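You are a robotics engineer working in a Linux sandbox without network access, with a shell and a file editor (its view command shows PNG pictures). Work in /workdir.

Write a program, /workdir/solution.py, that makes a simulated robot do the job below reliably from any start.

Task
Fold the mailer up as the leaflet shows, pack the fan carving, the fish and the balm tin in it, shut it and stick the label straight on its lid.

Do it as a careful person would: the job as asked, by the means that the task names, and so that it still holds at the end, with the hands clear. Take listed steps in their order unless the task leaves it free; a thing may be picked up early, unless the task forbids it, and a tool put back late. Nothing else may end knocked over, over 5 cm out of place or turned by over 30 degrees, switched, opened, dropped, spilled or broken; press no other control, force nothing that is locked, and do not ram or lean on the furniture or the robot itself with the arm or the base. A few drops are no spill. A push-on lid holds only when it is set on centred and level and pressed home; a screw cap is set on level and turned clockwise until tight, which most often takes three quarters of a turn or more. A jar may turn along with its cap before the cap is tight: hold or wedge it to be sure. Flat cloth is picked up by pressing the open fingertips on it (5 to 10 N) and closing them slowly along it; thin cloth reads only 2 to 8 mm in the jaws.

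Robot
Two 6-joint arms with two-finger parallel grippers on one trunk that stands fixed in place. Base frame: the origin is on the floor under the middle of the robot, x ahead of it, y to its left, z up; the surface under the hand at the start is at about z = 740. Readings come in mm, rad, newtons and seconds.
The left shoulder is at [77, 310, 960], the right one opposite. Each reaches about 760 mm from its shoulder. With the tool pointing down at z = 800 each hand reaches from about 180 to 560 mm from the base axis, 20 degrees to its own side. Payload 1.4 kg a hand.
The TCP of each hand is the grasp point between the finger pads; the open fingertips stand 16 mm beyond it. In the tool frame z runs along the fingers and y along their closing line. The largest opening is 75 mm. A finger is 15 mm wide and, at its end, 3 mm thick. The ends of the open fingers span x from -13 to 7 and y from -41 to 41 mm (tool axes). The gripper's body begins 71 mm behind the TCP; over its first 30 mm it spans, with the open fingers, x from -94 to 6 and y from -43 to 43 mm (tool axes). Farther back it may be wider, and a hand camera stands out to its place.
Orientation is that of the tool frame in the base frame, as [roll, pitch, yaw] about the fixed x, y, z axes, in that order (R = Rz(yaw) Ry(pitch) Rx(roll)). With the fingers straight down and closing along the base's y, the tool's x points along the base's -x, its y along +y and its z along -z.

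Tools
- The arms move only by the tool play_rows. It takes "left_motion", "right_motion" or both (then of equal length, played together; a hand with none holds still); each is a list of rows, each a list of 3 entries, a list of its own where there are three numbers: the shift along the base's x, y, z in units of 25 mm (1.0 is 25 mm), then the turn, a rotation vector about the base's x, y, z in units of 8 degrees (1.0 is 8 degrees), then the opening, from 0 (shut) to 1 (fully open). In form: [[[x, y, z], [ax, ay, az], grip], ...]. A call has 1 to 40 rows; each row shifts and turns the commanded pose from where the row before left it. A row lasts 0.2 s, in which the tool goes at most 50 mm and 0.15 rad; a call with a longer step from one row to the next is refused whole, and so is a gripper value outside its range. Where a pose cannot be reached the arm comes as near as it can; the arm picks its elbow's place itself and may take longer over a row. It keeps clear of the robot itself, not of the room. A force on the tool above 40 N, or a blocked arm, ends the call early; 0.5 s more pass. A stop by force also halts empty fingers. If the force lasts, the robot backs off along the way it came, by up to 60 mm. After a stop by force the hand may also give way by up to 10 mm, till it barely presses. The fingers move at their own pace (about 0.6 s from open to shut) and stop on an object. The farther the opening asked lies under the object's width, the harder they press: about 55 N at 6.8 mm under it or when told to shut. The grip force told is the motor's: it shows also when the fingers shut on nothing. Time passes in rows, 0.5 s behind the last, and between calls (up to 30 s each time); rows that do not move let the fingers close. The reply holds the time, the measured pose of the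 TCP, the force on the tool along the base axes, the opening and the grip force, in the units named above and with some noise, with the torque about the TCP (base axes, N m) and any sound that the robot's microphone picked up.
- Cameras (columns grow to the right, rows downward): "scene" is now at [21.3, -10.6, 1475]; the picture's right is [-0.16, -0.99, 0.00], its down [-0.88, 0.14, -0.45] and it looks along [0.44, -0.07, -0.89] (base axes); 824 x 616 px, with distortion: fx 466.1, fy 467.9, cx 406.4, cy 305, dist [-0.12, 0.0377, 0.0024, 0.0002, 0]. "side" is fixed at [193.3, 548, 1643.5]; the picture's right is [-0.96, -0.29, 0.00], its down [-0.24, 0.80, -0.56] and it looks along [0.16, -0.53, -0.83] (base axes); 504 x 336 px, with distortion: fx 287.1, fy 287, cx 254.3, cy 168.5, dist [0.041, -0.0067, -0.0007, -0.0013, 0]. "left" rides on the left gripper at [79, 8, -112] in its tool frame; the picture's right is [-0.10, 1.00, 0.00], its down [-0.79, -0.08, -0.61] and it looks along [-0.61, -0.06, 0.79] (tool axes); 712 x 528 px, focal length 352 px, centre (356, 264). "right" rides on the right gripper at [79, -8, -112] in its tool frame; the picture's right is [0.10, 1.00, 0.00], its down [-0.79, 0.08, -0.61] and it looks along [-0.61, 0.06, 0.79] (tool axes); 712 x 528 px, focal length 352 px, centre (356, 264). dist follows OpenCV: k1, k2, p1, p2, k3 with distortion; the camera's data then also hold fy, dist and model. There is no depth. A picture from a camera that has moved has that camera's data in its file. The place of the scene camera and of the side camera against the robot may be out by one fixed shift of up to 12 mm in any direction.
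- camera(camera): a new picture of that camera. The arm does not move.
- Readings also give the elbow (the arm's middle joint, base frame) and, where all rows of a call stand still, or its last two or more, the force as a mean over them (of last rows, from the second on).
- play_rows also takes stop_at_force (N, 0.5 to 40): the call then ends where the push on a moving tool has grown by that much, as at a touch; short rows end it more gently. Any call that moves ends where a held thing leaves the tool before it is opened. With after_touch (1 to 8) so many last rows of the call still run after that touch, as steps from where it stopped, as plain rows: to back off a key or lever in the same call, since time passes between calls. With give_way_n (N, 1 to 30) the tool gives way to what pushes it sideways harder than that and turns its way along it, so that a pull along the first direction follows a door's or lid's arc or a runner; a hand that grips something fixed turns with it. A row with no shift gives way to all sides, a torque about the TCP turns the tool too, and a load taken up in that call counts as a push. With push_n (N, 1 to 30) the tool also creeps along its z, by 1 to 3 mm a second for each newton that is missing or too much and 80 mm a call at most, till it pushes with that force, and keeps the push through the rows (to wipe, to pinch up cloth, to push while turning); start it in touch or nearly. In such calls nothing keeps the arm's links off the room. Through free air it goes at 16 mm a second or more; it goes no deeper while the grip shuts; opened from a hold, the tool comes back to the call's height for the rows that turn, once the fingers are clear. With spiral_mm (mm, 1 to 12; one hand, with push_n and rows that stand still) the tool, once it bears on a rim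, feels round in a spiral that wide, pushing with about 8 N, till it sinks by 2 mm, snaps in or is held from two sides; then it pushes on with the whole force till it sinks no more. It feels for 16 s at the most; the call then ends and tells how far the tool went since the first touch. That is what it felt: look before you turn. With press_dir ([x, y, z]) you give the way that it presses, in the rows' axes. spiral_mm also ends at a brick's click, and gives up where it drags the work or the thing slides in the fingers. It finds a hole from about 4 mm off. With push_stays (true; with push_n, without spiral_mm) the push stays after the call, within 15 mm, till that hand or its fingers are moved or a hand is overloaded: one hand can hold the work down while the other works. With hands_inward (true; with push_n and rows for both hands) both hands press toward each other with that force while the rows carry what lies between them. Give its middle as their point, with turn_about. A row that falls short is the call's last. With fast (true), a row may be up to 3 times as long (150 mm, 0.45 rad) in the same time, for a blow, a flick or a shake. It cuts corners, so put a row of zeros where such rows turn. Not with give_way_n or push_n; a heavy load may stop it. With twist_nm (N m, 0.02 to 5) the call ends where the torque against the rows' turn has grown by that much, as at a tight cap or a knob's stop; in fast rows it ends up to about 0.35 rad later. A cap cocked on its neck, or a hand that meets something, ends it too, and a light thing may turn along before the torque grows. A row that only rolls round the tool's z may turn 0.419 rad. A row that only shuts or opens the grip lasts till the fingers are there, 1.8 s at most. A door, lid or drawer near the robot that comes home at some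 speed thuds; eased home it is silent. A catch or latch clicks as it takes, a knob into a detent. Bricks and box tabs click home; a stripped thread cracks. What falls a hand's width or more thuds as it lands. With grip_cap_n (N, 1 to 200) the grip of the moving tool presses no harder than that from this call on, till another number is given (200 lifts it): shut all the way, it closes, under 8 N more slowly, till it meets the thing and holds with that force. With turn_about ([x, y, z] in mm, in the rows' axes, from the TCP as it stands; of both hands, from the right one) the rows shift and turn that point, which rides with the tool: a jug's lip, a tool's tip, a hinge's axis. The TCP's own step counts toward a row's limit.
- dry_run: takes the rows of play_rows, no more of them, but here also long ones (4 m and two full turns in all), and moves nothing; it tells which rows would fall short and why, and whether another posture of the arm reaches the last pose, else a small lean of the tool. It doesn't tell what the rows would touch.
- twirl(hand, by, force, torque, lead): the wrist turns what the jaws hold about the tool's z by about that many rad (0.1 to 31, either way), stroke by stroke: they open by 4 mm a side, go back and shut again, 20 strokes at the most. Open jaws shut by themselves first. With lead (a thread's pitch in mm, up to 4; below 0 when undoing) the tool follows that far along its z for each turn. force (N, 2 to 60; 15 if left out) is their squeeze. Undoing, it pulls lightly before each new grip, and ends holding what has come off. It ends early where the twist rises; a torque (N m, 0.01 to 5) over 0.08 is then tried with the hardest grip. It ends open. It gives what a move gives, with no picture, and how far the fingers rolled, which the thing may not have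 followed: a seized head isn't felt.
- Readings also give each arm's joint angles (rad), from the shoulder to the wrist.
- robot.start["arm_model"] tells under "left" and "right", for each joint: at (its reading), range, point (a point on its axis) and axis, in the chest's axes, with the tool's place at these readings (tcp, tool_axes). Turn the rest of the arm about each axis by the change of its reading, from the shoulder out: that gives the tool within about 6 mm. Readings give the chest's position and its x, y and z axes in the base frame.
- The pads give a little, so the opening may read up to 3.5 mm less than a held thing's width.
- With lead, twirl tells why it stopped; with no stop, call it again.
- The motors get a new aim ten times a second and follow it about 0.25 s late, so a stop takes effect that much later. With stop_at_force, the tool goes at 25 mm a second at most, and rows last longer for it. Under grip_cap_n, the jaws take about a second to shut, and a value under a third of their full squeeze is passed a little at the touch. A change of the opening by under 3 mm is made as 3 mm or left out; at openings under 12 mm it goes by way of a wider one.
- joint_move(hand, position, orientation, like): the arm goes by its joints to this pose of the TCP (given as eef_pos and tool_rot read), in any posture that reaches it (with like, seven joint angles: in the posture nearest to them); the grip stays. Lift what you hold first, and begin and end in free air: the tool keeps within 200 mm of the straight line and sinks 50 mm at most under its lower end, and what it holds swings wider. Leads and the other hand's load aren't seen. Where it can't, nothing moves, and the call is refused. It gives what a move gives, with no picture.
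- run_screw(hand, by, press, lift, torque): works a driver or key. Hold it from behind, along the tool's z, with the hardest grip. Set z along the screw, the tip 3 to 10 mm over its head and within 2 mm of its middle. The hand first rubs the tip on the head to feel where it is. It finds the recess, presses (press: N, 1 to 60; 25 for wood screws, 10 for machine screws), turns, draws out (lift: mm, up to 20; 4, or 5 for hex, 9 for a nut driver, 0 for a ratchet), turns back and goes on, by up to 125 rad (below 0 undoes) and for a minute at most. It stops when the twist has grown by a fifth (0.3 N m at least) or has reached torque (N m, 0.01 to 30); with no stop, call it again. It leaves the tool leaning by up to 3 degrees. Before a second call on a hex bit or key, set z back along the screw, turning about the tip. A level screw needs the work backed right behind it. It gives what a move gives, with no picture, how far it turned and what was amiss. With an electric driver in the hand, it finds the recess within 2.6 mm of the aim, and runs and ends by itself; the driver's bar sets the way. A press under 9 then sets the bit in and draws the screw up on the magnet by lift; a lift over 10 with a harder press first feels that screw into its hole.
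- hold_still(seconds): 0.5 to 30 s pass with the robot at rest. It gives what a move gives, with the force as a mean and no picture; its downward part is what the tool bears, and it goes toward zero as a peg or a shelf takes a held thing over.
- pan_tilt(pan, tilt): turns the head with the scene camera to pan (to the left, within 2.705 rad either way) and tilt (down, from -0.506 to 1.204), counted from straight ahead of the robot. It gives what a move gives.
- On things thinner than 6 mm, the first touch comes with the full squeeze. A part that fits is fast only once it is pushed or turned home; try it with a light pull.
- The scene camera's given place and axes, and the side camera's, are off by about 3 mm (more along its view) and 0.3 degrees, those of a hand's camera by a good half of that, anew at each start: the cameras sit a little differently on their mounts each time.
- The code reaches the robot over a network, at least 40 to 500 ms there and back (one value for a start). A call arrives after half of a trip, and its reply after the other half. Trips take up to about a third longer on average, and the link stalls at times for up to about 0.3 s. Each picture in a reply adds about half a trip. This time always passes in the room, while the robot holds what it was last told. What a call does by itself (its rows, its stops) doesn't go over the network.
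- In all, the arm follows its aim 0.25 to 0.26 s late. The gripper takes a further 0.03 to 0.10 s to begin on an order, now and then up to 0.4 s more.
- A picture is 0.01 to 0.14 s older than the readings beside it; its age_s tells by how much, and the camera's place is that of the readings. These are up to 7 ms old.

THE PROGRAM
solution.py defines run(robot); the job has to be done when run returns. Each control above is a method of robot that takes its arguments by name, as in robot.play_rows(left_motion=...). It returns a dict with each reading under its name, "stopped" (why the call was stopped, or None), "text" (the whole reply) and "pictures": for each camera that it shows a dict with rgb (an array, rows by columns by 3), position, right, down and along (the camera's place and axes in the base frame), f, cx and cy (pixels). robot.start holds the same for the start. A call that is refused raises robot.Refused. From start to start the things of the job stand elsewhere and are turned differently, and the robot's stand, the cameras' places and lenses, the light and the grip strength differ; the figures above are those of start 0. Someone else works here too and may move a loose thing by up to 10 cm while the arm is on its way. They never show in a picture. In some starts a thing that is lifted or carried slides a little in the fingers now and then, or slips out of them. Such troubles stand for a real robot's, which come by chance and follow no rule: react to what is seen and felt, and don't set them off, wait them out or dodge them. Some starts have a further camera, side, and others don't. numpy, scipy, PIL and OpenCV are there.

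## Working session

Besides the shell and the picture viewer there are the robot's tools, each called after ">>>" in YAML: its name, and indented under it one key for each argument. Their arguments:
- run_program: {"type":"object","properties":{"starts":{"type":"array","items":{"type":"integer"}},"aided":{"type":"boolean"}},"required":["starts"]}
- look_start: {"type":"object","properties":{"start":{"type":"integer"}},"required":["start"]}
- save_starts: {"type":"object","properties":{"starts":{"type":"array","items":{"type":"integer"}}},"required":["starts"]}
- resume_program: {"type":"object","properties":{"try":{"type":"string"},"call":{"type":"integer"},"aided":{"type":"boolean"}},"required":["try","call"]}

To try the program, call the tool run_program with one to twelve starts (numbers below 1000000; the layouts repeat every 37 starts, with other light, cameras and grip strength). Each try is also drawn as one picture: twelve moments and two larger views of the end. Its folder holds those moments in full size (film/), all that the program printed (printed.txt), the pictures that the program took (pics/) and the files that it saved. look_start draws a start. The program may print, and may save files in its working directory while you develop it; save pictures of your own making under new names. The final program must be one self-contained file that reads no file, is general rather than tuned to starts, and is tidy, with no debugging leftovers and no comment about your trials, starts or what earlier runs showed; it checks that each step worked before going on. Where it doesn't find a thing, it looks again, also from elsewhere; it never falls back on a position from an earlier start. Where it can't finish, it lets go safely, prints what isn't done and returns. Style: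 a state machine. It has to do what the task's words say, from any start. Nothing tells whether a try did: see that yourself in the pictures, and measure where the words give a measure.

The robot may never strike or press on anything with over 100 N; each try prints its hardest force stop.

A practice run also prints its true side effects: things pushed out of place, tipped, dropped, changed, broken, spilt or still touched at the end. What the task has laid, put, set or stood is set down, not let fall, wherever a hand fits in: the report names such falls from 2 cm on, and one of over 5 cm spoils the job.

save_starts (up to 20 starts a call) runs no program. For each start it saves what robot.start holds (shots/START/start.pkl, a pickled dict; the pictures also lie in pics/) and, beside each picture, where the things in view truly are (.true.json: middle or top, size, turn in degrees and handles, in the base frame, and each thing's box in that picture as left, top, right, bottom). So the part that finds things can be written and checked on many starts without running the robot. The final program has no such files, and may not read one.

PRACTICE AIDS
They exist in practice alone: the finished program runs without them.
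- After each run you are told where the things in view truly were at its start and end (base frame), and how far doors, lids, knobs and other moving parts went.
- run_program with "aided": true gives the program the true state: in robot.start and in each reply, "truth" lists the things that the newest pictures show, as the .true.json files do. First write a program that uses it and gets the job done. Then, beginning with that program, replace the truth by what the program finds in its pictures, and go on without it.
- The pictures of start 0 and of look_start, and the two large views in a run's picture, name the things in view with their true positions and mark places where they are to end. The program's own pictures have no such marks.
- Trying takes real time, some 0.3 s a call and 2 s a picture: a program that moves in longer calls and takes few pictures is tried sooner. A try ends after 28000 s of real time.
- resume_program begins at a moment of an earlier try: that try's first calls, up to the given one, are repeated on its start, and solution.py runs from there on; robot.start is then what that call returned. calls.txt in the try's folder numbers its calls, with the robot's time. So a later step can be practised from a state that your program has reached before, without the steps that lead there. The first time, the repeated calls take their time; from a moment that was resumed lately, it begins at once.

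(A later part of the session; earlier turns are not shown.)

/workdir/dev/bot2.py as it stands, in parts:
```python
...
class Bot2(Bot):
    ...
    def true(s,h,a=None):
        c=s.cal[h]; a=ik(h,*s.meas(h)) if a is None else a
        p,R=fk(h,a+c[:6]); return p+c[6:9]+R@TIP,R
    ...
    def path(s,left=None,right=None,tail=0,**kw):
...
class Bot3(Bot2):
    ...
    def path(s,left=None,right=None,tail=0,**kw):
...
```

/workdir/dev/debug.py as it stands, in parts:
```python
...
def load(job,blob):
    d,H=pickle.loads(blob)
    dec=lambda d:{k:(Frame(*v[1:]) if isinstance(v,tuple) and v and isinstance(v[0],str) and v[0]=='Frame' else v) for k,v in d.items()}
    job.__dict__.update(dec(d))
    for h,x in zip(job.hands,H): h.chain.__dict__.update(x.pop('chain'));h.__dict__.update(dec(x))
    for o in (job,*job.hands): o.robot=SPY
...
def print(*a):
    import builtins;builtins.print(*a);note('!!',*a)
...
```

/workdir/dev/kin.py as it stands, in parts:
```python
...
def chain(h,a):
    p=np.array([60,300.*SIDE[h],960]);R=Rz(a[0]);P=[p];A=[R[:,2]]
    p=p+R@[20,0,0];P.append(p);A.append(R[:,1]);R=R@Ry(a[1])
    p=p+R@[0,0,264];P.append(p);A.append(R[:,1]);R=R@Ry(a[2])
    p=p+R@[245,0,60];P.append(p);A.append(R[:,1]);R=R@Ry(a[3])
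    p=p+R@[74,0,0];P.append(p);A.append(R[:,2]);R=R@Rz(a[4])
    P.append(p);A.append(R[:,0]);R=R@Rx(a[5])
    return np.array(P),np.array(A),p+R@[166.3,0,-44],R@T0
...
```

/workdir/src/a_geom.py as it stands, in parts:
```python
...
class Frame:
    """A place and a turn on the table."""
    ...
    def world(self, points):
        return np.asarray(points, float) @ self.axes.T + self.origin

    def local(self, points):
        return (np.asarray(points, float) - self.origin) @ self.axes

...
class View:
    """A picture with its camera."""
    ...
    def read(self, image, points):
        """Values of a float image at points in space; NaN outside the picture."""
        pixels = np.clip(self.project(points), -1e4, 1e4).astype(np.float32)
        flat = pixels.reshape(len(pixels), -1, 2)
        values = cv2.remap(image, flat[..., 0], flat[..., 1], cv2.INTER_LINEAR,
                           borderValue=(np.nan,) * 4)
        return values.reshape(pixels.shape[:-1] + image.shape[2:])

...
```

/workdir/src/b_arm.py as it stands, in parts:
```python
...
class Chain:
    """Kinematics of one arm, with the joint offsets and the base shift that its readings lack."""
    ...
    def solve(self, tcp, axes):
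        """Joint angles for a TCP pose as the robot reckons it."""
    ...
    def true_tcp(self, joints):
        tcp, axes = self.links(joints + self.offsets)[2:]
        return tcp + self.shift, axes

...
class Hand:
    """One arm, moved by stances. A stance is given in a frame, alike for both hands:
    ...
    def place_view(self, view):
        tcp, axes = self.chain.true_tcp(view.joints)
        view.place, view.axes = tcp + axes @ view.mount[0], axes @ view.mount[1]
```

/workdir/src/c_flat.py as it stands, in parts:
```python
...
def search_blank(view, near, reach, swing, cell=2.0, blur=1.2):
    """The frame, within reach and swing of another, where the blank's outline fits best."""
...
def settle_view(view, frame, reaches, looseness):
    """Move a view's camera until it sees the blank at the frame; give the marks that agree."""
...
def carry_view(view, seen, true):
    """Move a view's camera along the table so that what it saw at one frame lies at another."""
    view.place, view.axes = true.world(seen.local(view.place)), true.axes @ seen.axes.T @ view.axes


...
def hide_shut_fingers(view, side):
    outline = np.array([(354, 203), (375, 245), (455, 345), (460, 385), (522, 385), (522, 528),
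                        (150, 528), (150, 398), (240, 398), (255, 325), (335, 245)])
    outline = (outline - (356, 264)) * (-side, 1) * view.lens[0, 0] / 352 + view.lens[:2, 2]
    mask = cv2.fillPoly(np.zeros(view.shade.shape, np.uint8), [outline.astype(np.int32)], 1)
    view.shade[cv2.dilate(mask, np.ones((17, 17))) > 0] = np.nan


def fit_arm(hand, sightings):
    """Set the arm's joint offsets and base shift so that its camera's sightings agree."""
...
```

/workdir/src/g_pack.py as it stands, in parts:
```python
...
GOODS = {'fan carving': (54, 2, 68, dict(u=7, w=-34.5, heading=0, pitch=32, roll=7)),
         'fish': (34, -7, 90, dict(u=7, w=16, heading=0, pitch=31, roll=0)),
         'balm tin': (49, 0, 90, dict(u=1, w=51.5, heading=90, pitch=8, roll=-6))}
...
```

```bash
cd /workdir && cat src/b_arm.py
```

```text
# ---------------------------------------------------------------- arms

DOWN = np.diag([-1.0, 1, -1])
FLANGE = np.array([[0, 0, 1.0], [0, 1, 0], [-1, 0, 0]])
WRIST_TO_TCP = np.array([166.3, 0, -44])
FINGERTIP = np.array([-2, 0, 16.0])
FINGERTIP_HALF_WIDTH = 7.5
LOWEST = np.array([-147, -88, -88, -88, -88, -118.0])
HIGHEST = np.array([147, 118, 85, 88, 88, 118.0])
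STRETCHED = -55
FRICTION_LAG = np.array([0.06, 0.2, 0.18, 0.55, 0.52, 0.55])
ROWS_LATE = np.array([0, 0, 0, 0.45, 0.45, 0.45])
STIFFNESS = np.radians([350, 350, 400, 30, 22, 20]) * 1000
WIDEST = 75.0
INNER, MIDDLE, OUTER = 1, 0, -1


class Chain:
    """Kinematics of one arm, with the joint offsets and the base shift that its readings lack."""

    def __init__(self, side):
        self.base = np.array([60, 300.0 * side, 960])
        self.offsets, self.shift, self.tip = np.zeros(6), np.zeros(3), FINGERTIP.copy()

    def links(self, joints):
        """Joint places, joint axes, TCP and tool axes as the robot reckons them."""
        place, axes, places, spins = self.base, np.eye(3), [], []
        reaches = (0, 0, 0), (20, 0, 0), (0, 0, 264), (245, 0, 60), (74, 0, 0), (0, 0, 0)
        for reach, axis, angle in zip(reaches, (2, 1, 1, 1, 2, 0), joints):
            place = place + axes @ reach
            places.append(place)
            spins.append(axes[:, axis])
            axes = axes @ turn(np.eye(3)[axis] * angle)
        return np.array(places), np.array(spins), place + axes @ WRIST_TO_TCP, axes @ FLANGE

    def solve(self, tcp, axes):
        """Joint angles for a TCP pose as the robot reckons it."""
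        last = axes @ FLANGE.T
        wrist = tcp - last @ WRIST_TO_TCP - self.base
        swing = np.arctan2(wrist[1], wrist[0])
        m = turn([0, 0, -np.degrees(swing)]) @ last
        dip = (np.arctan2(-m[2, 0], m[0, 0]) + 2) % (2 * np.pi) - 2
        out, up = np.hypot(*wrist[:2]) - 20 - 74 * np.cos(dip), wrist[2] + 74 * np.sin(dip)
        upper, fore = 264, np.hypot(245, 60)
        bend = np.arccos(np.clip((out**2 + up**2 - upper**2 - fore**2) / (2 * upper * fore), -1, 1))
        shoulder = np.arctan2(out, up) - np.arctan2(fore * np.sin(bend), upper + fore * np.cos(bend))
        elbow = bend - np.arctan2(245, 60)
        return np.degrees([swing, shoulder, elbow, dip - shoulder - elbow,
                           np.arcsin(np.clip(m[1, 0], -1, 1)), np.arctan2(-m[1, 2], m[1, 1])])

    def true_tcp(self, joints):
        tcp, axes = self.links(joints + self.offsets)[2:]
        return tcp + self.shift, axes

    def joints_for(self, tip, axes):
        return self.solve(tip - axes @ self.tip - self.shift, axes) - self.offsets

    def leaned(self, joints, angle):
        """Joints that keep the fingertips where they are, with the wrist tipped away from the trunk."""
        tcp, axes = self.true_tcp(joints)
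        return self.joints_for(tcp + axes @ self.tip, turn([0, angle, 0]) @ axes)

    def give(self, joints, force):
        """How far the soft joints yield when the fingertips push with a force."""
        places, spins, tcp, axes = self.links(joints)
        return np.cross(spins, tcp + axes @ self.tip - places) @ force / STIFFNESS


def rows_for(plans, lean):
    """The rows that play the steps of one hand or of both."""
    rows = {hand.name + '_motion': [] for hand in plans}
    for strides in zip(*[hand.strides(steps, lean) for hand, steps in plans.items()]):
        parts = 1 + int(max(max(np.linalg.norm(shift) / 49, np.linalg.norm(spin) / 8.4) for shift, spin, _ in strides))
        for own, (shift, spin, grip) in zip(rows.values(), strides):
            own += [[list(shift / parts / 25), list(spin / parts / 8), grip]] * parts
    return rows


class Hand:
    """One arm, moved by stances. A stance is given in a frame, alike for both hands:

    u, w, z  the working point; w counts toward the hand's own side
    finger   which point that is: the INNER or OUTER finger's tip, or the MIDDLE between them
    heading  turn from +u toward the other hand's side
    roll     lean of the fingers toward the inner finger
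    pitch    lean of the fingers toward the heading
    gap      opening
    push     force (u, w, z) that the working point is to exert
    """

    KEYS = 'u', 'w', 'z', 'finger', 'heading', 'roll', 'pitch', 'gap', 'push'
    PLAIN = dict(finger=MIDDLE, heading=0, roll=0, pitch=0, gap=0, push=np.zeros(3))

    def __init__(self, robot, name, reply):
        self.robot, self.name = robot, name
        self.side = 1 if name == 'left' else -1
        self.mirror = np.array([1, self.side, 1])
        self.chain = Chain(self.side)
        self.frame, self.stance, self.other, self.clicks = Frame(), None, None, 0
        self.parked = self.laden = self.has_label = self.surveyed = False
        self.take(reply)
        self.rest_here()
        self.asked_gap, self.asked_force = min(self.gap, WIDEST), np.zeros(3)

    def take(self, reply):
        """Note the readings of a reply."""
        self.reply = reply
        self.tcp = np.array(reply[self.name + '_eef_pos'], float)
        self.axes = Rotation.from_euler('xyz', reply[self.name + '_tool_rot']).as_matrix()
        self.joints = self.chain.solve(self.tcp, self.axes)
        self.gap, self.squeeze = reply[self.name + '_finger_gap'], reply[self.name + '_finger_force']
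        self.force = np.array(reply[self.name + '_wrist_force'], float)

    def rest_here(self):
        """Take the reading for the robot's command, till a flight through free air shows how far off that is."""
        self.command, self.wanted, self.lead, self.unsure = (self.tcp, self.axes), self.joints, np.zeros(6), True

    def to_finger(self, axes, finger, gap):
        """From the middle of the fingertips to the working point, at the height of its lower corner."""
        return axes[:, 1] * -self.side * finger * gap / 2 - [0, 0, FINGERTIP_HALF_WIDTH * abs(axes[2, 0])]

    def joints_at(self, frame, stance):
        """Joints for a stance; the tool leans away from it where a joint would meet its limit."""
        axes = (frame.axes @ turn([0, 0, -self.side * stance['heading']])
                @ turn([-self.side * stance['roll'], 0, 0]) @ turn([0, -stance['pitch'], 0]) @ DOWN)
        point = frame.world(self.mirror * [stance['u'], stance['w'], stance['z']])
        low, high = LOWEST + 3 - np.minimum(self.chain.offsets, 0), HIGHEST - 3 - np.maximum(self.chain.offsets, 0)
        for _ in range(80):
            joints = self.chain.joints_for(point - self.to_finger(axes, stance['finger'], stance['gap']), axes)
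            excess = (joints - np.clip(joints, low, high))[3:]
            excess[0] += np.clip(0.2 * (np.clip(joints[2], STRETCHED, high[2]) - joints[2]), -2, 2)
            if np.abs(excess).max() < 0.05:
                break
            axes = turn(-0.7 * excess @ self.chain.links(joints)[1][3:]) @ axes
        return joints

    def step(self, frame, stance):
        return self.joints_at(frame, stance), stance['gap'], frame.axes @ (self.mirror * stance['push'])

    def where(self):
        """Where the working point has got to, as (u, w, z)."""
        tcp, axes = self.chain.true_tcp(self.joints)
        point = tcp + axes @ self.chain.tip + self.to_finger(axes, self.stance['finger'], self.gap)
        return self.frame.local(point) * self.mirror

    def miss(self):
        return self.where() - [self.stance[key] for key in 'uwz']

    def strides(self, steps, lean):
        """Shift, turn and grip for each (joints, gap, force) step, leading by friction, lateness and give."""
        if lean:
            steps = [(self.chain.leaned(joints, lean), gap, force) for joints, gap, force in steps]
        for (joints, self.asked_gap, self.asked_force), (coming, _, _) in zip(steps, steps[1:] + steps[-1:]):
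            self.lead = np.clip(self.lead + 8 * (joints - self.wanted), -FRICTION_LAG, FRICTION_LAG)
            self.wanted, self.parked = joints, False
            led = joints + self.lead + ROWS_LATE * (coming - joints) + self.chain.give(joints, self.asked_force)
            old, self.command = self.command, self.chain.links(np.clip(led, LOWEST + 0.5, HIGHEST - 0.5))[2:]
            yield (self.command[0] - old[0], turn_of(self.command[1] @ old[1].T),
                   float(np.clip(self.asked_gap / WIDEST, 0, 1)))

    def can_play(self, plans, lean=0):
        rows = rows_for({copy(hand): steps for hand, steps in plans.items()}, lean)
        return 'short by' not in self.robot.dry_run(**rows)['text']

    def reaches(self, **change):
        return self.can_play({self: [self.step(self.frame, {**self.stance, **change})]})

    def play(self, steps, other_steps=(), **options):
        """Run steps, with as many of the other hand if given; the wrists lean away from the trunk if they must."""
        other = self.other
        while steps:
            plans = {hand: own[:30] for hand, own in ((self, steps), (other, other_steps)) if own}
            lean = next((lean for lean in (0, 3, 6, 10, 15) if self.can_play(plans, lean)), None)
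            if lean is None:
                raise Failed(f'a move is out of the {self.name} arm\'s reach')
            reply = self.robot.play_rows(**rows_for(plans, lean), **options)
            self.clicks += (reply.get('heard') or '').count('click')
            stop, done = reply['stopped'], 30
            for hand in self, other:
                hand.take(reply)
                if stop:
                    hand.rest_here()
            if stop:
                # A flap that parts from the fingers stops a call just as a lost load does.
                if 'left the tool' not in stop or any(hand.laden and hand.name + ' hand' in stop
                                                      for hand in (self, other)):
                    raise Failed(stop)
                done = min(int(re.search(r'row (\d+)|$', stop)[1] or 1), len(steps) - 1)
                if other.asked_force.any() and not other_steps:
                    other.play([(other.joints, other.asked_gap, other.asked_force * share) for share in (0.3, 0.6, 1)])
            steps, other_steps = steps[done:], other_steps[done:]

    def sweep(self, changes, speed=25, settle=0, **options):
        """Go straight from stance to stance, each given by what changes; speed in mm a row."""
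        steps, old = [], self.stance
        for change in changes:
            new = {**old, **change}
            way = np.linalg.norm([new[key] - old[key] for key in 'uwz'])
            swing = np.linalg.norm([new[key] - old[key] for key in ('heading', 'roll', 'pitch')])
            jaws = abs(new['gap'] * new['finger'] - old['gap'] * old['finger'])
            count = int(np.ceil(max(max(way, 3 * swing) / change.get('speed', speed), swing / 7, jaws / 12, 1)))
            for share in np.arange(1, count + 1) / count:
                stance = {key: np.multiply(old[key], 1 - share) + np.multiply(new[key], share)
                          for key in self.KEYS}
                steps.append(self.step(self.frame, stance))
            old = new
        self.play(steps + steps[-1:] * settle, **options)
        self.stance = {key: old[key] for key in self.KEYS}

    def go(self, speed=25, settle=0, **change):
        self.sweep([change], speed, settle)

    def fly(self, frame, **stance):
        """Go by the joints, through free air, to a stance in a frame."""
        stance = {**self.PLAIN, **stance}
        start, way = self.wanted, self.joints_at(frame, stance) - self.wanted
        count = int(np.abs(way * [1.6, 1.6, 1.6, 1, 1, 1]).max() / 7) + 1
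        shares = np.r_[np.arange(1, count), count - 0.3, count] / count
        self.play([(start + way * share, stance['gap'], np.zeros(3)) for share in shares])
        self.frame, self.stance = frame, stance
        if self.unsure and np.linalg.norm(self.tcp - self.chain.links(self.wanted)[2]) > 3.5:
            self.command = self.chain.links(self.joints + self.lead)[2:]
            self.go(settle=1)
        self.unsure = False

    def refer(self, frame):
        """Give the present stance in another frame."""
        point = self.frame.world(self.mirror * [self.stance[key] for key in 'uwz'])
        u, w, _ = frame.local(point) * self.mirror
        heading = self.stance['heading'] + self.side * ((frame.yaw - self.frame.yaw + 180) % 360 - 180)
        self.frame, self.stance = frame, dict(self.stance, u=u, w=w, heading=heading)

    def carry(self, frame, both=False, speed=12):
        """Keep the stance, or those of both hands, while its frame moves to another place."""
        count = int(np.linalg.norm([*(frame.origin - self.frame.origin), 3 * (frame.yaw - self.frame.yaw)]) / speed) + 1
        frames = [self.frame.toward(frame, share) for share in np.arange(1, count + 1) / count]
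        hands = (self, self.other)[:1 + both]
        self.play(*[[hand.step(each, hand.stance) for each in frames] for hand in hands])
        for hand in hands:
            hand.frame = frame

    def park(self):
        if not self.parked:
            self.fly(Frame(), u=300, w=450, z=180, heading=-20, gap=self.asked_gap)
            self.parked = True

    def take_stance(self):
        """Make the pose that the hand has got to its stance."""
        angles = Rotation.from_matrix(self.chain.true_tcp(self.joints)[1] @ DOWN).as_euler('ZXY', degrees=True)
        heading, roll, pitch = -angles * [self.side, self.side, 1]
        self.frame, self.stance = Frame(), dict(self.PLAIN, heading=heading, roll=roll, pitch=pitch, gap=self.gap)
        self.stance.update(zip('uwz', self.where()))

    def look(self):
        """A picture of the hand's camera, placed where it truly is."""
        view = View(self.robot.camera(camera=self.name)['pictures'][self.name])
        view.mount = self.axes.T @ (view.place - self.tcp), self.axes.T @ view.axes
        view.joints = self.joints
        self.place_view(view)
        return view

    def place_view(self, view):
        tcp, axes = self.chain.true_tcp(view.joints)
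        view.place, view.axes = tcp + axes @ view.mount[0], axes @ view.mount[1]
```

```bash
cd /workdir && head -40 dev/replay.py; head -60 dev/data.py; for f in dev/x*.py dev/w*.py; do echo "== $f"; head -c 400 $f; echo; done; sed -n 605,630p runs/089_start122/calls.txt | cut -c1-250
```

```text
import pickle,json,glob
np.set_printoptions(precision=1,suppress=True,linewidth=200)
def load_pic(f):
    d=json.load(open(f[:-4]+'.json'));d=d.get('camera',d) if isinstance(d.get('camera'),dict) else d;d['rgb']=cv2.imread(f)[:,:,::-1].copy();return d
class Replay:
    def __init__(s,run):
        s.d='/workdir/runs/'+run;s.log=pickle.load(open(s.d+'/log.pkl','rb'));s.i=0;s.pics=[f for f in sorted(glob.glob(s.d+'/pics/*.png')) if '/000_' not in f]
        s.start=pickle.load(open(f"/workdir/shots/{int(run.split('start')[1])%37}/start.pkl",'rb'))
    def __getattr__(s,k):
        def g(**kw):
            n,kk,rep=s.log[s.i];s.i+=1;assert k==kk,(n,k,kk)
            if k=='camera': rep=dict(rep,pictures={kw['camera']:load_pic(s.pics.pop(0))})
            return rep
        return g
import glob,pickle,os,sys,time
exec(''.join(open(f).read() for f in sorted(glob.glob('/workdir/src/*.py'))))
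np.set_printoptions(precision=1,suppress=True,linewidth=200)
def note(*a):pass
def records(d):
    log=pickle.load(open(d+'/log.pkl','rb'));cams={n:r['cam'] for n,k,r in log if k=='camera'}
    for n,k,r in log:
        if k=='loc':
            r=dict(r,n=n,dir=d,cams={});m=n
            while m in cams and (m==n or cams[m]['name']!='scene'): r['cams'][cams[m]['name']]=(m,cams[m]);m+=1
            r['first']=min(cams.items(),key=lambda c:c[0]);yield r
def picture(d,m,c): return dict(c,rgb=cv2.imread(f"{d}/c{m:03d}_{c['name']}.png")[:,:,::-1].copy())
def view_of(r,name='scene'):
    v=View(picture(r['dir'],*(r['first'] if name=='first' else r['cams'][name])))
    if name in('scene','first'): v.place,v.axes=r['scene_pose']
    else:
        h=r['hands'][name=='right'];ch=Chain(1 if name=='left' else -1);ch.__dict__.update(h['chain']);tcp,ax=ch.true_tcp(h['joints'])
        v.place,v.axes=tcp+ax@h['axes'].T@(v.place-h['tcp']),ax@h['axes'].T@v.axes
    return v
def sheet(ims,cols,f='/tmp/m.jpg'):
    h=max(i.shape[0] for i in ims);w=max(i.shape[1] for i in ims);rows=-(-len(ims)//cols);S=np.zeros((rows*h,cols*w,3),np.uint8)
    for k,i in enumerate(ims): S[k//cols*h:k//cols*h+i.shape[0],k%cols*w:k%cols*w+i.shape[1]]=i
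    cv2.imwrite(f,S[:,:,::-1],[1,88])
def crop(v,box,half=150,size=360,text='',pts=()):
    c=v.project(box.world([40,0,40]));s=size/2/half;M=np.array([[s,0,size/2-s*c[0]],[0,s,size/2-s*c[1]]])
    im=cv2.warpAffine(v.rgb,M,(size,size),flags=cv2.INTER_CUBIC)
    for P,col in pts:
        for p in v.project(P)@M[:,:2].T+M[:,2]: cv2.circle(im,tuple(int(x) for x in np.rint(p*4)),3,col,-1,cv2.LINE_AA,2)
    cv2.putText(im,text,(2,12),0,0.4,(255,255,0),1);return im
== dev/x1.py
def hold(h,box,u,w,heading=60,pitch=25):
    h.fly(box,u=u,w=w,z=40,heading=heading,pitch=pitch,gap=75)
    h.sweep([dict(z=10),dict(z=CARD,push=[0,0,-14],speed=3)])
def touch(h):
    h.sweep([dict(z=7),dict(z=-4,speed=3)])
    return h.where()[2]+0.06*h.force[2]
def experiment(job):
    job.find_blank()
    job.dbg=(raw_true(),job.box); job.dbg=[(f.x,f.y,f.yaw) for f in job.dbg]
    for h in job.
== dev/x2.py
def experiment(job):
    L,R=job.hands;box=job.box
    press_down(L,box,u=90,w=30,heading=80,pitch=32,gap=60);show(L,'hold')
    crease_back_ear(R,true_box(job));show(R,'ear done');snap()
    L.sweep([dict(z=30,push=NO_PUSH),dict(z=60,w=160)])
    press_down(R,true_box(job),u=90,w=30,above=60,heading=80,pitch=32,gap=60);show(R,'hold')
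    crease_back_ear(L,true_box(job));show(L,'ear done');snap()

== dev/x3.py
import re
def experiment(job):
    L,R=job.hands;job.park()
    def rows(h,F,sts):
        rows=[];c=h.command
        for st in sts:
            j=h.joints_at(F,{**h.PLAIN,**st});t,a=h.chain.links(j)[2:]
            rows.append([list((t-c[0])/25),list(turn_of(a@c[1].T)/8),st.get('gap',0)/75]);c=t,a
        return rows
    def first(r):
        m=re.search(r'\(row (\d+): ([^;]*)',r['text']);return
== dev/x4.py
def drag(job,box,goal):
    L,R=job.hands
    for H in job.hands:
        H.fly(box,u=0,w=135,z=45,gap=30)
        if not hasattr(H,'lev'): level(H);H.lev=1
        else: H.sweep([dict(z=12),dict(z=3,speed=3)])
        p=[0,135*H.side,0];d=unit(goal.world(p)-box.world(p))@goal.axes*H.mirror
        H.go(z=CARD,push=(0,0,-7));show(H,'down')
        H.stance['push']=d*5-[0,0,7]
    L.carry(goal,True
== dev/x5.py
def trial(hand,u,hinge,length,roll,rate,force,names):
    key='w'
    hand.go(u=u,w=hinge+length+6,z=70,roll=roll,push=NO_PUSH,gap=70)
    hand.go(z=14)
    table=feel_table(hand)
    sideways=np.array([0,-force,0])
    hand.sweep([{key: hinge + (length + 6 * (1 - share)), 'z': table, 'push': sideways * share - [0, 0, down]}
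                for share, down in ((0.2, 4), (0.4, 5), (0.6, 6), (0.8, 7
== dev/x6.py
def experiment(job):
    L,R=job.hands;b=true_box(job)
    for H,W in ((R,L),(L,R)):
        H.fly(b,u=-10,w=48,z=90,heading=85,pitch=30,gap=74)
        press_down(H,20,(0,-4));show(H,'hold')
        crease_ear(W,true_box(job),-84);show(W,'ear done');err(job,b)
        H.sweep([dict(push=NO_PUSH),dict(z=90),dict(w=120)]);b=true_box(job)
    R.go(w=180,z=130,heading=20,pitch=0);snap()
    save(job,
== dev/x7.py
exec(open('/workdir/dev/data.py').read())
import json
np.set_printoptions(precision=2)
def tint(rgb):
    l=np.log(rgb.astype(np.float32)+4);return np.stack([l[...,0]-l[...,1],l[...,1]-l[...,2],l[...,:2].mean(-1)],-1)
S={};ims=[]
def stats(v,things,key,ref):
    f=tint(v.rgb);p=v.plan(f,ref,200,5,0).reshape(-1,3);p=p[np.isfinite(p[:,0])]
    w=p[:,0]+p[:,1];p=p[w>np.percentile(w,65)-0.2];t=np.medi
== dev/x8.py
def ok(H,**st):
    st={**H.PLAIN,**st};j=H.joints_at(Frame(),st);old=H.command;rows=[]
    for s in (0.5,1):
        new=H.chain.links(H.wanted+(j-H.wanted)*s)[2:]
        rows.append([list((new[0]-old[0])/25),list(turn_of(new[1]@old[1].T)/8),st['gap']/75]);old=new
    t=SPY.dry_run(**{H.name+'_motion':rows})['text']
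    return 'short by' not in t
def minx(H,**st):
    lo,hi=140,400
    while hi-
== dev/w1.py
exec(open('/workdir/dev/data.py').read())
for d in sorted(glob.glob('runs/08[23456]_*')):
    R=[r for r in records(d) if r['tag']=='pin_ears'][:1]
    if not R: continue
    r=R[0];F=dict(r['folds']);E=Edges(view_of(r),Frame(*r['old']));s,E.frame=E.find(F)
    fit=fit_hinges([E],F,{'right front ear':np.arange(80,104,0.5)},0)['right front ear']
    log=pickle.load(open(d+'/log.pkl','rb'));L=open(d
== dev/w2.py
exec(open('/workdir/dev/data.py').read())
A=[];B=[]
for d in sorted(glob.glob('runs/08[23456]_*')):
    R=list(records(d))
    for i,r in enumerate(R):
        last=r['tag']=='pin_ears' and (i+1==len(R) or R[i+1]['tag']!='pin_ears') and r['folds']['back']>80
        if last or 45<r['all']['front']<60:
            F=dict(r['folds'],front=88);E=Edges(view_of(r),Frame(*r['old']));s,E.frame=E.find(F)

== dev/w3.py
exec(open('/workdir/dev/data.py').read())
n=0
for d in sorted(glob.glob(sys.argv[1])):
    L=open(d+'/out.txt').read()
    for r in records(d):
        m=re.search(r'^%d LOC .*err (\[.*?\]) (\[.*?\])'%r['n'],L,re.M)
        if m and eval(m[2]) and eval(m[2])[0]<=40:
            n+=1;E=Edges(view_of(r),Frame(*r['old']));s,f=E.find(r['folds']);t=Frame(*r['box']);e=np.r_[t.local(f.origin)[:2],f.yaw-t
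605 641.1 s camera
606 641.4 s dry_run
607 642.8 s play_rows
608 642.9 s dry_run
609 644.7 s play_rows
610 644.9 s dry_run
611 647.9 s play_rows
612 648.0 s dry_run
613 652.1 s play_rows
614 652.2 s camera
615 653.6 s camera
616 654.7 s camera
617 655.0 s camera
618 655.4 s camera
619 655.6 s dry_run
620 660.4 s play_rows
621 660.5 s camera
622 660.7 s dry_run
623 662.7 s play_rows
624 662.8 s camera
625 663.1 s dry_run
626 664.7 s play_rows
627 664.7 s camera
628 665.0 s dry_run
629 666.4 s play_rows
630 666.5 s dry_run
```

>>> save_starts:
  starts: [100,101,102,103,104,105,106,107,108,109,110,111]

```text
shots/100: start.pkl, pics/000_scene.true.json, pics/000_right.true.json, pics/000_left.true.json, pics/000_side.true.json
shots/101: start.pkl, pics/000_scene.true.json, pics/000_right.true.json, pics/000_left.true.json, pics/000_side.true.json
shots/102: start.pkl, pics/000_scene.true.json, pics/000_right.true.json, pics/000_left.true.json, pics/000_side.true.json
shots/103: start.pkl, pics/000_scene.true.json, pics/000_right.true.json, pics/000_left.true.json, pics/000_side.true.json
shots/104: start.pkl, pics/000_scene.true.json, pics/000_right.true.json, pics/000_left.true.json, pics/000_side.true.json
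shots/105: start.pkl, pics/000_scene.true.json, pics/000_right.true.json, pics/000_left.true.json, pics/000_side.true.json
shots/106: start.pkl, pics/000_scene.true.json, pics/000_right.true.json, pics/000_left.true.json, pics/000_side.true.json
shots/107: start.pkl, pics/000_scene.true.json, pics/000_right.true.json, pics/000_left.true.json, pics/000_side.true.json
shots/108: start.pkl, pics/000_scene.true.json, pics/000_right.true.json, pics/000_left.true.json, pics/000_side.true.json
shots/109: start.pkl, pics/000_scene.true.json, pics/000_right.true.json, pics/000_left.true.json, pics/000_side.true.json
shots/110: start.pkl, pics/000_scene.true.json, pics/000_right.true.json, pics/000_left.true.json, pics/000_side.true.json
shots/111: start.pkl, pics/000_scene.true.json, pics/000_right.true.json, pics/000_left.true.json, pics/000_side.true.json
```

>>> save_starts:
  starts: [112,113,114,115,116,117,118,119,120,121,122,123]

```text
shots/112: start.pkl, pics/000_scene.true.json, pics/000_right.true.json, pics/000_left.true.json, pics/000_side.true.json
shots/113: start.pkl, pics/000_scene.true.json, pics/000_right.true.json, pics/000_left.true.json, pics/000_side.true.json
shots/114: start.pkl, pics/000_scene.true.json, pics/000_right.true.json, pics/000_left.true.json, pics/000_side.true.json
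shots/115: start.pkl, pics/000_scene.true.json, pics/000_right.true.json, pics/000_left.true.json, pics/000_side.true.json
shots/116: start.pkl, pics/000_scene.true.json, pics/000_right.true.json, pics/000_left.true.json, pics/000_side.true.json
shots/117: start.pkl, pics/000_scene.true.json, pics/000_right.true.json, pics/000_left.true.json, pics/000_side.true.json
shots/118: start.pkl, pics/000_scene.true.json, pics/000_right.true.json, pics/000_left.true.json, pics/000_side.true.json
shots/119: start.pkl, pics/000_scene.true.json, pics/000_right.true.json, pics/000_left.true.json, pics/000_side.true.json
shots/120: start.pkl, pics/000_scene.true.json, pics/000_right.true.json, pics/000_left.true.json, pics/000_side.true.json
shots/121: start.pkl, pics/000_scene.true.json, pics/000_right.true.json, pics/000_left.true.json, pics/000_side.true.json
shots/122: start.pkl, pics/000_scene.true.json, pics/000_right.true.json, pics/000_left.true.json, pics/000_side.true.json
shots/123: start.pkl, pics/000_scene.true.json, pics/000_right.true.json, pics/000_left.true.json, pics/000_side.true.json
```

```bash
cd /workdir && nproc && ls shots | tr '\n' ' ' && ls -d runs/08[2-9]_* | tr '\n' ' ' && ls runs/087_*/ | head -20; python3 -c "
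import json;print(json.dumps(json.load(open('shots/122/pics/000_scene.true.json')))[:1200])"
```

```text
2
0 1 10 100 101 102 103 104 105 106 107 108 109 11 110 111 112 113 114 115 116 117 118 119 12 120 121 122 123 13 14 15 16 17 18 19 2 20 21 22 23 24 25 26 27 28 29 3 30 31 32 33 34 35 36 4 5 6 7 8 9 runs/082_start0 runs/082_start12 runs/082_start17 runs/082_start19 runs/082_start20 runs/082_start21 runs/082_start22 runs/082_start23 runs/082_start26 runs/082_start3 runs/082_start31 runs/082_start8 runs/083_start0 runs/083_start12 runs/083_start17 runs/083_start19 runs/083_start20 runs/083_start21 runs/083_start22 runs/083_start23 runs/083_start26 runs/083_start3 runs/083_start31 runs/083_start8 runs/084_start1 runs/084_start17 runs/084_start18 runs/084_start19 runs/084_start22 runs/084_start27 runs/084_start29 runs/084_start36 runs/084_start40 runs/084_start5 runs/084_start58 runs/084_start63 runs/085_start0 runs/085_start10 runs/085_start11 runs/085_start13 runs/085_start14 runs/085_start2 runs/085_start22 runs/085_start4 runs/085_start5 runs/085_start6 runs/085_start7 runs/085_start9 runs/086_start10 runs/086_start11 runs/086_start14 runs/086_start45 runs/086_start49 runs/086_start52 runs/086_start53 runs/086_start57 runs/086_start60 runs/086_start61 runs/086_start67 runs/086_start70 runs/087_start11 runs/087_start14 runs/087_start25 runs/087_start28 runs/087_start31 runs/087_start32 runs/087_start34 runs/087_start35 runs/087_start39 runs/087_start47 runs/087_start53 runs/087_start67 runs/088_start100 runs/088_start101 runs/088_start102 runs/088_start103 runs/088_start104 runs/088_start105 runs/088_start106 runs/088_start107 runs/088_start108 runs/088_start109 runs/088_start110 runs/088_start111 runs/089_start112 runs/089_start113 runs/089_start114 runs/089_start115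 runs/089_start116 runs/089_start117 runs/089_start118 runs/089_start119 runs/089_start120 runs/089_start121 runs/089_start122 runs/089_start123 runs/087_start11/:
c006_scene.png
c009_left.png
c012_left.png
c015_left.png
c018_left.png
c021_left.png
c024_left.png
c027_left.png
c030_left.png
c043_scene.png
c046_right.png
c049_right.png
c052_right.png
c055_right.png
c058_right.png
c061_right.png
c064_right.png
c067_right.png
c078_scene.png
{"time_s": 0.0, "things": [{"name": "mailer", "centre": [323.0, -18.0, 741.0], "size": [196.0, 123.0, 3.0], "yaw": -86.0, "tilt": 0, "foot_top_z": [740.0, 743.0], "box": [340, 292, 464, 375]}, {"name": "fan carving", "centre": [499.0, 306.0, 757.0], "size": [97.0, 54.0, 16.0], "yaw": -95.0, "tilt": 0, "foot_top_z": [749.0, 765.0], "box": [192, 240, 240, 268]}, {"name": "mailer inside", "top": [327.0, -17.0, 743.0], "size": [152.0, 96.0], "yaw": -86.0}, {"name": "fish", "centre": [419.0, 314.0, 757.0], "size": [92.0, 35.0, 17.0], "yaw": -95.0, "tilt": 0, "foot_top_z": [749.0, 766.0], "box": [184, 282, 236, 302]}, {"name": "balm tin", "centre": [339.0, 320.0, 757.0], "size": [49.0, 49.0, 16.0], "yaw": -95.0, "tilt": 0, "foot_top_z": [749.0, 765.0], "box": [186, 318, 218, 349]}, {"name": "label", "centre": [414.0, -325.0, 815.0], "size": [60.0, 90.0, 0.0], "yaw": -92.0, "tilt": 0, "foot_top_z": [814.0, 816.0], "box": [554, 230, 600, 277]}, {"name": "mailer left inner wall", "centre": [308.0, 196.0, 741.0], "handles": [[306.0, 224.0, 741.0]], "moves": "turns", "axis": [1.0, 0.07, 0.0], "pivot": [311.0, 160.0, 741.0], "now": 0.0, "shut_open": [90.0, 0.0], "box": [252, 315, 297, 384]}, {
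```

```bash
cd /workdir && sed -n 1,200p dev/debug.py | cut -c1-260; cat dev/full.py | cut -c1-260 | head -120; ls runs/087_start11 | grep -v '^c[0-9]'
```

```text
# ======== development harness
import pickle, os, time, traceback, glob
np.set_printoptions(precision=1, suppress=True, linewidth=220)
_out=open('out.txt','w')
import builtins
def note(*a): builtins.print(*[round(x,1) if isinstance(x,(float,np.floating)) else x for x in a],file=_out,flush=True)
SHORT={'front wall':'F','back wall':'B','lid':'L','outer wall':'o','wall top':'t','inner wall':'i','front ear':'fe','back ear':'be','lid wing':'w','tuck flap':'T'}
def short(n):
    n=n[7:]
    for s in('left ','right '):
        if n.startswith(s): return s[0].upper()+SHORT.get(n[len(s):],n[len(s):])
    return SHORT.get(n,n)
class Spy:
    def __init__(s,r,n=0): s._r=r; s.n=n; s.start=r.start; s.Refused=r.Refused; s.T={}; s.now={}; s.clock=0; s.see(r.start); s.log=[]
    def see(s,rep):
        s.now={**({} if 'left_eef_pos' in rep else s.now),**{t['name']:t for t in rep.get('truth') or []}}; s.T.update(s.now); s.clock=rep.get('clock',s.clock)
    def __getattr__(s,k):
        f=getattr(s._r,k)
        def g(**kw):
            s.n+=1; rep=f(**kw); s.text=rep['text']
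            if k!='dry_run': s.see(rep)
            if rep.get('stopped'): note('  STOP',s.n,rep['stopped'])
            snd={x:rep[x] for x in rep if 'sound' in x or 'heard' in x}
            if snd: note('  SOUND',s.n,snd)
            elif any(w in rep['text'] for w in ('click','thud','crack')): note('  TEXT',s.n,[l for l in rep['text'].split('\n') if any(w in l for w in ('click','thud','crack'))])
            if k=='camera':
                c=kw['camera'];p=rep['pictures'][c];cv2.imwrite(f'c{s.n:03d}_{c}.png',p['rgb'][:,:,::-1]);rep=dict(rep,cam=dict({x:v for x,v in p.items() if x!='rgb'},name=c))
            if k!='dry_run': s.log.append((s.n,k,{x:v for x,v in rep.items() if x!='pictures'}))
            return rep
        return g
HIDE=[]
def angles(T): return ' '.join(f"{short(n)}={t['now']:.0f}" for n,t in sorted(T.items()) if 'now' in t and abs(t['now'])>0.5 and short(n) not in HIDE)
def hide_sides(): HIDE.extend(a+b for a in 'LR' for b in ('o','t','i','fe','be'))
def show(hand,tag=''):
    m=SPY.T.get('mailer',{})
    note(SPY.n,tag,hand.name[0],'t%.0f'%SPY.clock,'at',hand.where(),'miss',hand.miss(),'F',hand.force,'p%.0f'%np.degrees(np.arctan2(*(hand.chain.true_tcp(hand.joints)[1][[0,2],2]*[1,-1]))),'gap',hand.gap,*(['sq',hand.squeeze] if tag=='press_side' else []),'|',
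def snap(c='scene'):
    SPY.camera(camera=c); note(SPY.n,'pic',c,angles(SPY.now))
PIV={'mailer':(0,0),'mailer right outer wall':(0,-98.3),'mailer left outer wall':(0,98.3),'mailer back wall':(61.5,0),'mailer front wall':(-61.5,0)}
def raw_true():
    T=SPY.now if any(n in SPY.now for n in PIV) else {'mailer':SPY.T['mailer']}
    A=np.array([complex(*v) for n,v in PIV.items() if n in T]);B=np.array([complex(*T[n].get('pivot',T[n]['centre'])[:2]) for n in PIV if n in T])
    r=((B-B.mean())*np.conj(A-A.mean())).sum()+sum(3000*(np.exp(1j*np.radians(T[n]['yaw']+90)) if n=='mailer' else complex(*T[n]['axis'][:2])/(-1j*complex(*v)/abs(complex(*v)))) for n,v in PIV.items() if n in T);r/=abs(r);c=B.mean()-r*A.mean()
    return Frame(c.real,c.imag,np.degrees(np.angle(r)))
def true_box(job):
    t=raw_true();a,b=[Frame(*f) for f in job.dbg]
    return Frame(*b.world(a.local(t.origin))[:2],t.yaw-a.yaw+b.yaw)
def save(job,tag):
    for o in (job,*job.hands): o.robot=None
    d=dict(job.__dict__);H=[{k:v for k,v in dict(h.__dict__,chain=h.chain.__dict__).items() if k!='other'} for h in job.hands]
    for k in('left','right','hands'):d.pop(k)
    enc=lambda d:{k:(('Frame',v.x,v.y,v.yaw) if isinstance(v,Frame) else v) for k,v in d.items()}
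    pickle.dump((enc(d),[enc(h) for h in H]),open(f'state_{SPY.n}.pkl','wb'));note('== saved',SPY.n,tag,'t%.0f'%SPY.clock)
    for o in (job,*job.hands): o.robot=SPY
def load(job,blob):
    d,H=pickle.loads(blob)
    dec=lambda d:{k:(Frame(*v[1:]) if isinstance(v,tuple) and v and isinstance(v[0],str) and v[0]=='Frame' else v) for k,v in d.items()}
    job.__dict__.update(dec(d))
    for h,x in zip(job.hands,H): h.chain.__dict__.update(x.pop('chain'));h.__dict__.update(dec(x))
    for o in (job,*job.hands): o.robot=SPY
from scipy.spatial import cKDTree
def _hexa(a,b,n):
    (x0,x1,y0,y1,z0),(X0,X1,Y0,Y1,z1)=a,b
    g=np.stack(np.meshgrid(*[np.linspace(0,1,k) for k in n],indexing='ij'),-1).reshape(-1,3);g=g[((g==0)|(g==1)).any(1)];i,j,k=g.T
    return np.c_[(x0+(x1-x0)*i)*(1-k)+(X0+(X1-X0)*i)*k,(y0+(y1-y0)*j)*(1-k)+(Y0+(Y1-Y0)*j)*k,z0+(z1-z0)*k]
_FING=_hexa((-9.5,5.5,0,3,16),(-90,5.5,0,22,-58),(12,2,16));_FING=np.r_[_FING,_hexa((-90,5.5,0,22,-58),(-90,5.5,0,22,-71),(10,3,2))]
_BODY=np.r_[_hexa((-94,6,-43,43,-71),(-94,6,-43,43,-88),(10,9,2)),[(-44+33*cos(a),33*sin(a),z) for a in range(0,360,30) for z in range(-90,-170,-15)]]
_BALL=unit(np.random.default_rng(0).normal(size=(60,3)))
def cloud(h,joints,gap):
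    tcp,ax=h.chain.true_tcp(joints);f=_FING+[0,gap/2,0]
    cam=np.r_[_BALL[:30]*16+[79,8*h.side,-112],np.linspace([0,0,-112],[79,8*h.side,-112],8)]
    P,S=h.chain.links(joints+h.chain.offsets)[:2];P=P+h.chain.shift
    parts=dict(finger=np.r_[f,f*[1,-1,1]]@ax.T+tcp,body=_BODY@ax.T+tcp,cam=cam@ax.T+tcp,block=np.r_[_BALL*36+P[4]+S[4]*58,_BALL*30+P[4]*.6+P[3]*.4+S[4]*40],wrist=np.r_[_BALL*40+P[4],_BALL*42+P[3],_BALL*35+P[3]*.75+P[2]*.25])
    return np.concatenate(list(parts.values())),np.repeat(list(parts),[len(v) for v in parts.values()])
WORLD={}
def box_dist(P,fr,lo,hi):
    q=fr.local(P);d=np.maximum(lo-q,q-hi);return np.where(d.max(1)>0,np.linalg.norm(np.maximum(d,0),axis=1),d.max(1))
LONG={'front wall':'front','back wall':'back','outer wall':'outer','wall top':'top','inner wall':'inner','lid wing':'wing','tuck flap':'tuck','lid flap':'tuck'}
def true_angles(T=None):
    A={}
    for n,t in (T or SPY.T).items():
        if 'now' in t:
            n=n[7:]
            for a,b in LONG.items(): n=n.replace(a,b)
            A[n]=t['now']
    return A
def _fill(o):
    o=np.array(o,np.float32);g=np.stack(np.meshgrid(*[np.linspace(a,b,int((b-a)/5)+2) for a,b in zip(o.min(0),o.max(0))]),-1).reshape(-1,2)
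    g=np.r_[g[[cv2.pointPolygonTest(o,tuple(map(float,p)),True)>-0.1 for p in g]],o];return np.c_[g,g[:,0]*0]
_PAN={n:_fill(p[3]) for n,p in PANELS.items() if n!='floor'}
def card_cloud():
    ps=fold(true_box(JOB),true_angles());return np.concatenate([p@ps[n][0].T+ps[n][1] for n,p in _PAN.items()]),np.repeat(list(_PAN),[len(p) for p in _PAN.values()])
_play=Hand.play
def play(h,steps,other=(),**o):
    Q,qn=cloud(h.other,h.other.joints,h.other.gap);tree=cKDTree(Q);best={}
    if WORLD and 'mailer' in SPY.now: C,cn=card_cloud();ct=cKDTree(C)
    else: ct=None
    for k,(j,g,_) in enumerate(steps):
        P,pn=cloud(h,j,g);d,i=tree.query(P,distance_upper_bound=40);m=d.argmin()
        c={'hand':(d[m],k,pn[m],qn[min(i[m],len(qn)-1)])}
        for n,b in WORLD.items(): d=box_dist(P,*b);c[n]=(d.min(),k,pn[d.argmin()])
        d=np.where(pn!='finger',P[:,2]-TABLE,99);c['table']=(d.min(),k,pn[d.argmin()])
        if ct: far=np.linalg.norm(P-P[np.r_[0,len(_FING)]].mean(0),axis=1)>np.hypot(62,g/2);d,i=ct.query(P[far],distance_upper_bound=20);m=d.argmin();c['card']=(d[m]+7,k,pn[far][m],cn[min(i[m],len(cn)-1)])
        for n,v in c.items(): best[n]=min(best.get(n,v),v)
    for n,v in best.items():
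        if v[0]<(7.9 if n=="card" else 12) and not(other and n=='hand'): note('  NEAR',SPY.n+2,h.name,n,'%.0f'%v[0],'step %d/%d'%(v[1],len(steps)),*v[2:])
    _play(h,steps,other,**o)
Hand.play=play
def set_world(job):
    a,b=[Frame(*f) for f in job.dbg];T=job.__dict__.setdefault('things',THINGS)
    fr=lambda n:Frame(*b.world(a.local(T[n]['centre']))[:2],T[n]['yaw']+90)
    if 'label' in T: WORLD['feeder']=fr('label'),np.array([-20,-59,0]),np.array([100,59,75]);WORLD['label']=fr('label'),np.array([-45,-30,72]),np.array([45,30,76])
    if 'fish' in T: WORLD['tray']=fr('fish'),np.array([-125,-65,0]),np.array([125,65,9])
import sys
def caller():
    f=sys._getframe(2)
    while f.f_code.co_name in('go','park','w','pinch'): f=f.f_back
    return f.f_code.co_name
def logged(name):
    f=getattr(Hand,name)
    def w(h,*a,**k):
        try: f(h,*a,**k)
        finally:
            if h.stance and caller() not in QUIET: show(h,caller()+('*' if name!='sweep' else ''))
    setattr(Hand,name,w)
QUIET=('survey','find_blank')
for _n in('sweep','fly','carry'): logged(_n)
_can=Hand.can_play
def can(h,plans,lean=0):
    ok=_can(h,plans,lean)
    if not ok: note('  SHORT',SPY.n,h.name,'lean',lean,SPY.text[:230].replace('\n',' '))
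    return ok
Hand.can_play=can
_refine=Edges.refine
def refine(e,a):
    r=_refine(e,a);SHARES.append(round(r*100));return r
Edges.refine=refine;SHARES=[]
def record(job,n,tag,old):
    b=true_box(job)
    SPY.log.append((n,'loc',dict(tag=tag,box=(b.x,b.y,b.yaw),old=(old.x,old.y,old.yaw),folds=dict(job.folds),now=true_angles(SPY.now),all=true_angles(),truth=dict(SPY.T),fresh=list(SPY.now),dbg=job.dbg,scene_pose=job.scene_pose,
        hands=[dict(joints=h.joints,gap=h.gap,tcp=h.tcp,axes=h.axes,chain=pickle.loads(pickle.dumps(h.chain.__dict__))) for h in job.hands])))
_locate=Bench.locate
def locate(job,*h):
    old=job.box;SHARES.clear();n=SPY.n+1
    try: return _locate(job,*h)
    finally:
        b=job.box;t=true_box(job) if SPY.T else b
        note(n,'LOC %.0f %.0f %.0f'%(b.x,b.y,b.yaw),'moved',old.local(b.origin)[:2],'err',np.r_[t.local(b.origin)[:2],b.yaw-t.yaw],SHARES,'BADLOC'*(not b.near(t,4,1.5)))
        if SPY.T: record(job,n,job.state,old)
Bench.locate=locate
_fit=Bench.fit
def fit(job,sights,groups,**k):
    _fit(job,sights,groups,**k);A=true_angles();N=true_angles(SPY.now)
    note(SPY.n,'FIT',*['%s=%.0f/%.0f%s%s;'%(n,job.folds[n],A.get(n,-1),'?'*(n not in N),' BADFIT'*bool(n in N and abs(N[n]-job.folds[n])>6)) for g in groups for n in g])
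Bench.fit=fit
_match=match_thing
def match_thing(view,name,near,ground,*a):
    s,f=_match(view,name,near,ground,*a);t=true_thing(JOB,name) if name in SPY.T else f
    if sys._getframe(1).f_code.co_name=='see_thing': note(SPY.n,'SEE',name,'%.2f'%s,'at %.0f %.0f %.0f'%(f.x,f.y,f.yaw),'err',np.r_[t.local(f.origin)[:2],(f.yaw-t.yaw+180)%360-180],'?'*(name not in SPY.now),*['h',ground]*(name=='label'))
    return s,f
def print(*a):
    import builtins;builtins.print(*a);note('!!',*a)
def true_thing(job,n):
    a,b=[Frame(*f) for f in job.dbg];t=SPY.T[n];return Frame(*b.world(a.local(t['centre']))[:2],t['yaw']+90)
def thing(n):
    if n in SPY.T: t=SPY.T[n];b=true_box(JOB);f=true_thing(JOB,n);note('   THING',n,b.local(f.origin)[:2],'yaw',f.yaw-b.yaw,'tilt',t['tilt'],t['foot_top_z'],'?'*(n not in SPY.now))
STOP_AT=None;experiment=None
def run(robot):
    global SPY,JOB,START,THINGS
    START,RESUME_N,RESUME,THINGS=None,0,None,{}
    if RESUMES:
        st=robot.start if 'left_eef_pos' in robot.start else robot.hold_still(seconds=0.5)
        START,RESUME_N,RESUME,THINGS=min(RESUMES,key=lambda r:abs(pickle.loads(r[2])[0].get('clock',0)-st['clock']))
        RESUME_N+=st is not robot.start
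    SPY=Spy(robot,RESUME_N)
    if RESUMES: SPY.start=st;SPY.see(st)
    JOB=job=Job(SPY);job.state='find_blank'
    if RESUME: load(job,RESUME);SPY.T={**job.T,**SPY.T};set_world(job)
    else: job.things=dict(SPY.T)
    try:
        if experiment: experiment(job,*job.hands)
        while job.state and job.state!=STOP_AT:
            if job.setbacks>MAX_SETBACKS: note('!! too many');break
            nxt=job.advance(getattr(job,job.state))
            if job.state=='find_blank' and SPY.T: job.dbg=[(f.x,f.y,f.yaw) for f in (raw_true(),job.box)];set_world(job)
            for n in {'check_packing':GOODS,'press_label':['label']}.get(job.state,()): thing(n)
            job.state=nxt and nxt.__name__;job.clock=SPY.clock;job.T=SPY.T;save(job,'-> %s'%job.state)
    except Exception: note('!! '+'\n'.join(l[:150] for l in traceback.format_exc().split('\n') if '^^' not in l)[-700:]);snap()
    pickle.dump(SPY.log,open('log.pkl','wb'))
MAX_SETBACKS=2
MAX_SETBACKS=4
calls.txt
film
film.png
log.pkl
out.txt
pics
printed.txt
solution.py
state_340.pkl
state_368.pkl
state_392.pkl
state_455.pkl
state_509.pkl
state_577.pkl
state_6.pkl
state_733.pkl
state_736.pkl
state_777.pkl
state_79.pkl
state_807.pkl
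state_840.pkl
state_854.pkl
state_874.pkl
state_895.pkl
```

```bash
cd /workdir && cat > dev/y1.py <<'E'
exec(open('/workdir/dev/data.py').read())
import json
def load_pic(f):
    d=json.load(open(f[:-4]+'.json'));d['rgb']=cv2.imread(f)[:,:,::-1].copy();return d
def num(f): return int(os.path.basename(f).split('_')[0])
NAMES=list(GOODS)+['label']
OUT=pickle.load(open('/tmp/looks.pkl','rb')) if os.path.exists('/tmp/looks.pkl') else {}
for d in sorted(glob.glob('runs/08[2-9]_*')+glob.glob('runs/09*_*')):
    if d in OUT: continue
    pics=[]
    if os.path.exists(d+'/log.pkl'):
        log=pickle.load(open(d+'/log.pkl','rb'));R=[r for n,k,r in log if k=='loc']
        if not R: continue
        r=R[-1];a,b=[Frame(*f) for f in r['dbg']];T=R[0]['truth']
        chains=[]
        for i,h in enumerate(r['hands']): ch=Chain(1-2*i);ch.__dict__.update(h['chain']);chains.append(ch)
        last=None
        for n,k,rep in log:
            if k!='loc' and k!='camera' and 'left_eef_pos' in rep: last=rep
            if k=='camera':
                c=rep['cam'];f=f"{d}/c{n:03d}_{c['name']}.png";v=View(dict(c,rgb=np.zeros((1,1,3))));gap=None
                if c['name']=='scene': pose=r['scene_pose'];tool=None
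                else:
                    ch=chains[c['name']=='right'];tcp=np.array(last[c['name']+'_eef_pos']);ax=Rotation.from_euler('xyz',last[c['name']+'_tool_rot']).as_matrix();gap=last[c['name']+'_finger_gap']
                    t,A=ch.true_tcp(ch.solve(tcp,ax));pose=t+A@ax.T@(v.place-tcp),A@ax.T@v.axes;tool=t,A
                pics.append(dict(n=n,f=f,cam=c,name=c['name'],pose=pose,tool=tool,gap=gap))
    else:
        s=d.split('start')[1];st=pickle.load(open(f'shots/{s}/start.pkl','rb'))
        T={t['name']:t for t in json.load(open(f'shots/{s}/pics/000_scene.true.json'))['things']}
        F=sorted([f for f in glob.glob(d+'/pics/*.png') if num(f)],key=num)
        v=View(load_pic(F[0]));b=search_blank(v,Frame(350,-40),240,60,cell=3.0);settle_view(v,b,(8,4,3),[30,30,8,.3,.3,5]);sp=v.place,v.axes
        a=Frame(*T['mailer']['centre'][:2],T['mailer']['yaw']+90)
        H={}
        for name in('left','right'):
            h=H[name]=Hand(None,name,st);v=View(st['pictures'][name]);h.mount=h.axes.T@(v.place-h.tcp),h.axes.T@v.axes
        def look(h,f):
            v=View(load_pic(f));v.mount=h.mount;ax=v.axes@h.mount[1].T;v.joints=h.chain.solve(v.place-ax@h.mount[0],ax);h.place_view(v);return v
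        for name,h in H.items():
            S=[]
            for f in [f for f in F if name in os.path.basename(f)][:8]:
                v=look(h,f);hide_shut_fingers(v,h.side);carry_view(v,search_blank(v,b,60,12,blur=2),b)
                if len(settle_view(v,b,(15,8,4,3),[30,30,30,8,8,8])[0])>40: S.append((v,v.place,v.axes));m=fit_arm(h,S)
        for f in F:
            c=load_pic(f);c.pop('rgb');name=os.path.basename(f).split('_')[1][:-4]
            if name=='scene': pose=sp;tool=None
            else: v=look(H[name],f);pose=v.place,v.axes;tool=H[name].chain.true_tcp(v.joints)
            pics.append(dict(n=num(f),f=f,cam=c,name=name,pose=pose,tool=tool,gap=None))
    OUT[d]=dict(pics=pics,lane=b.y,things={n:(*b.world(a.local(T[n]['centre']))[:2],T[n]['yaw']+90) for n in NAMES if n in T})
    print(d,len(pics),flush=True)
pickle.dump(OUT,open('/tmp/looks.pkl','wb'))
E
time python3 dev/y1.py | tail -3
```

```text
runs/089_start121 80
runs/089_start122 159
runs/089_start123 83
real	3m10.241s
user	2m21.723s
sys	0m6.068s
```

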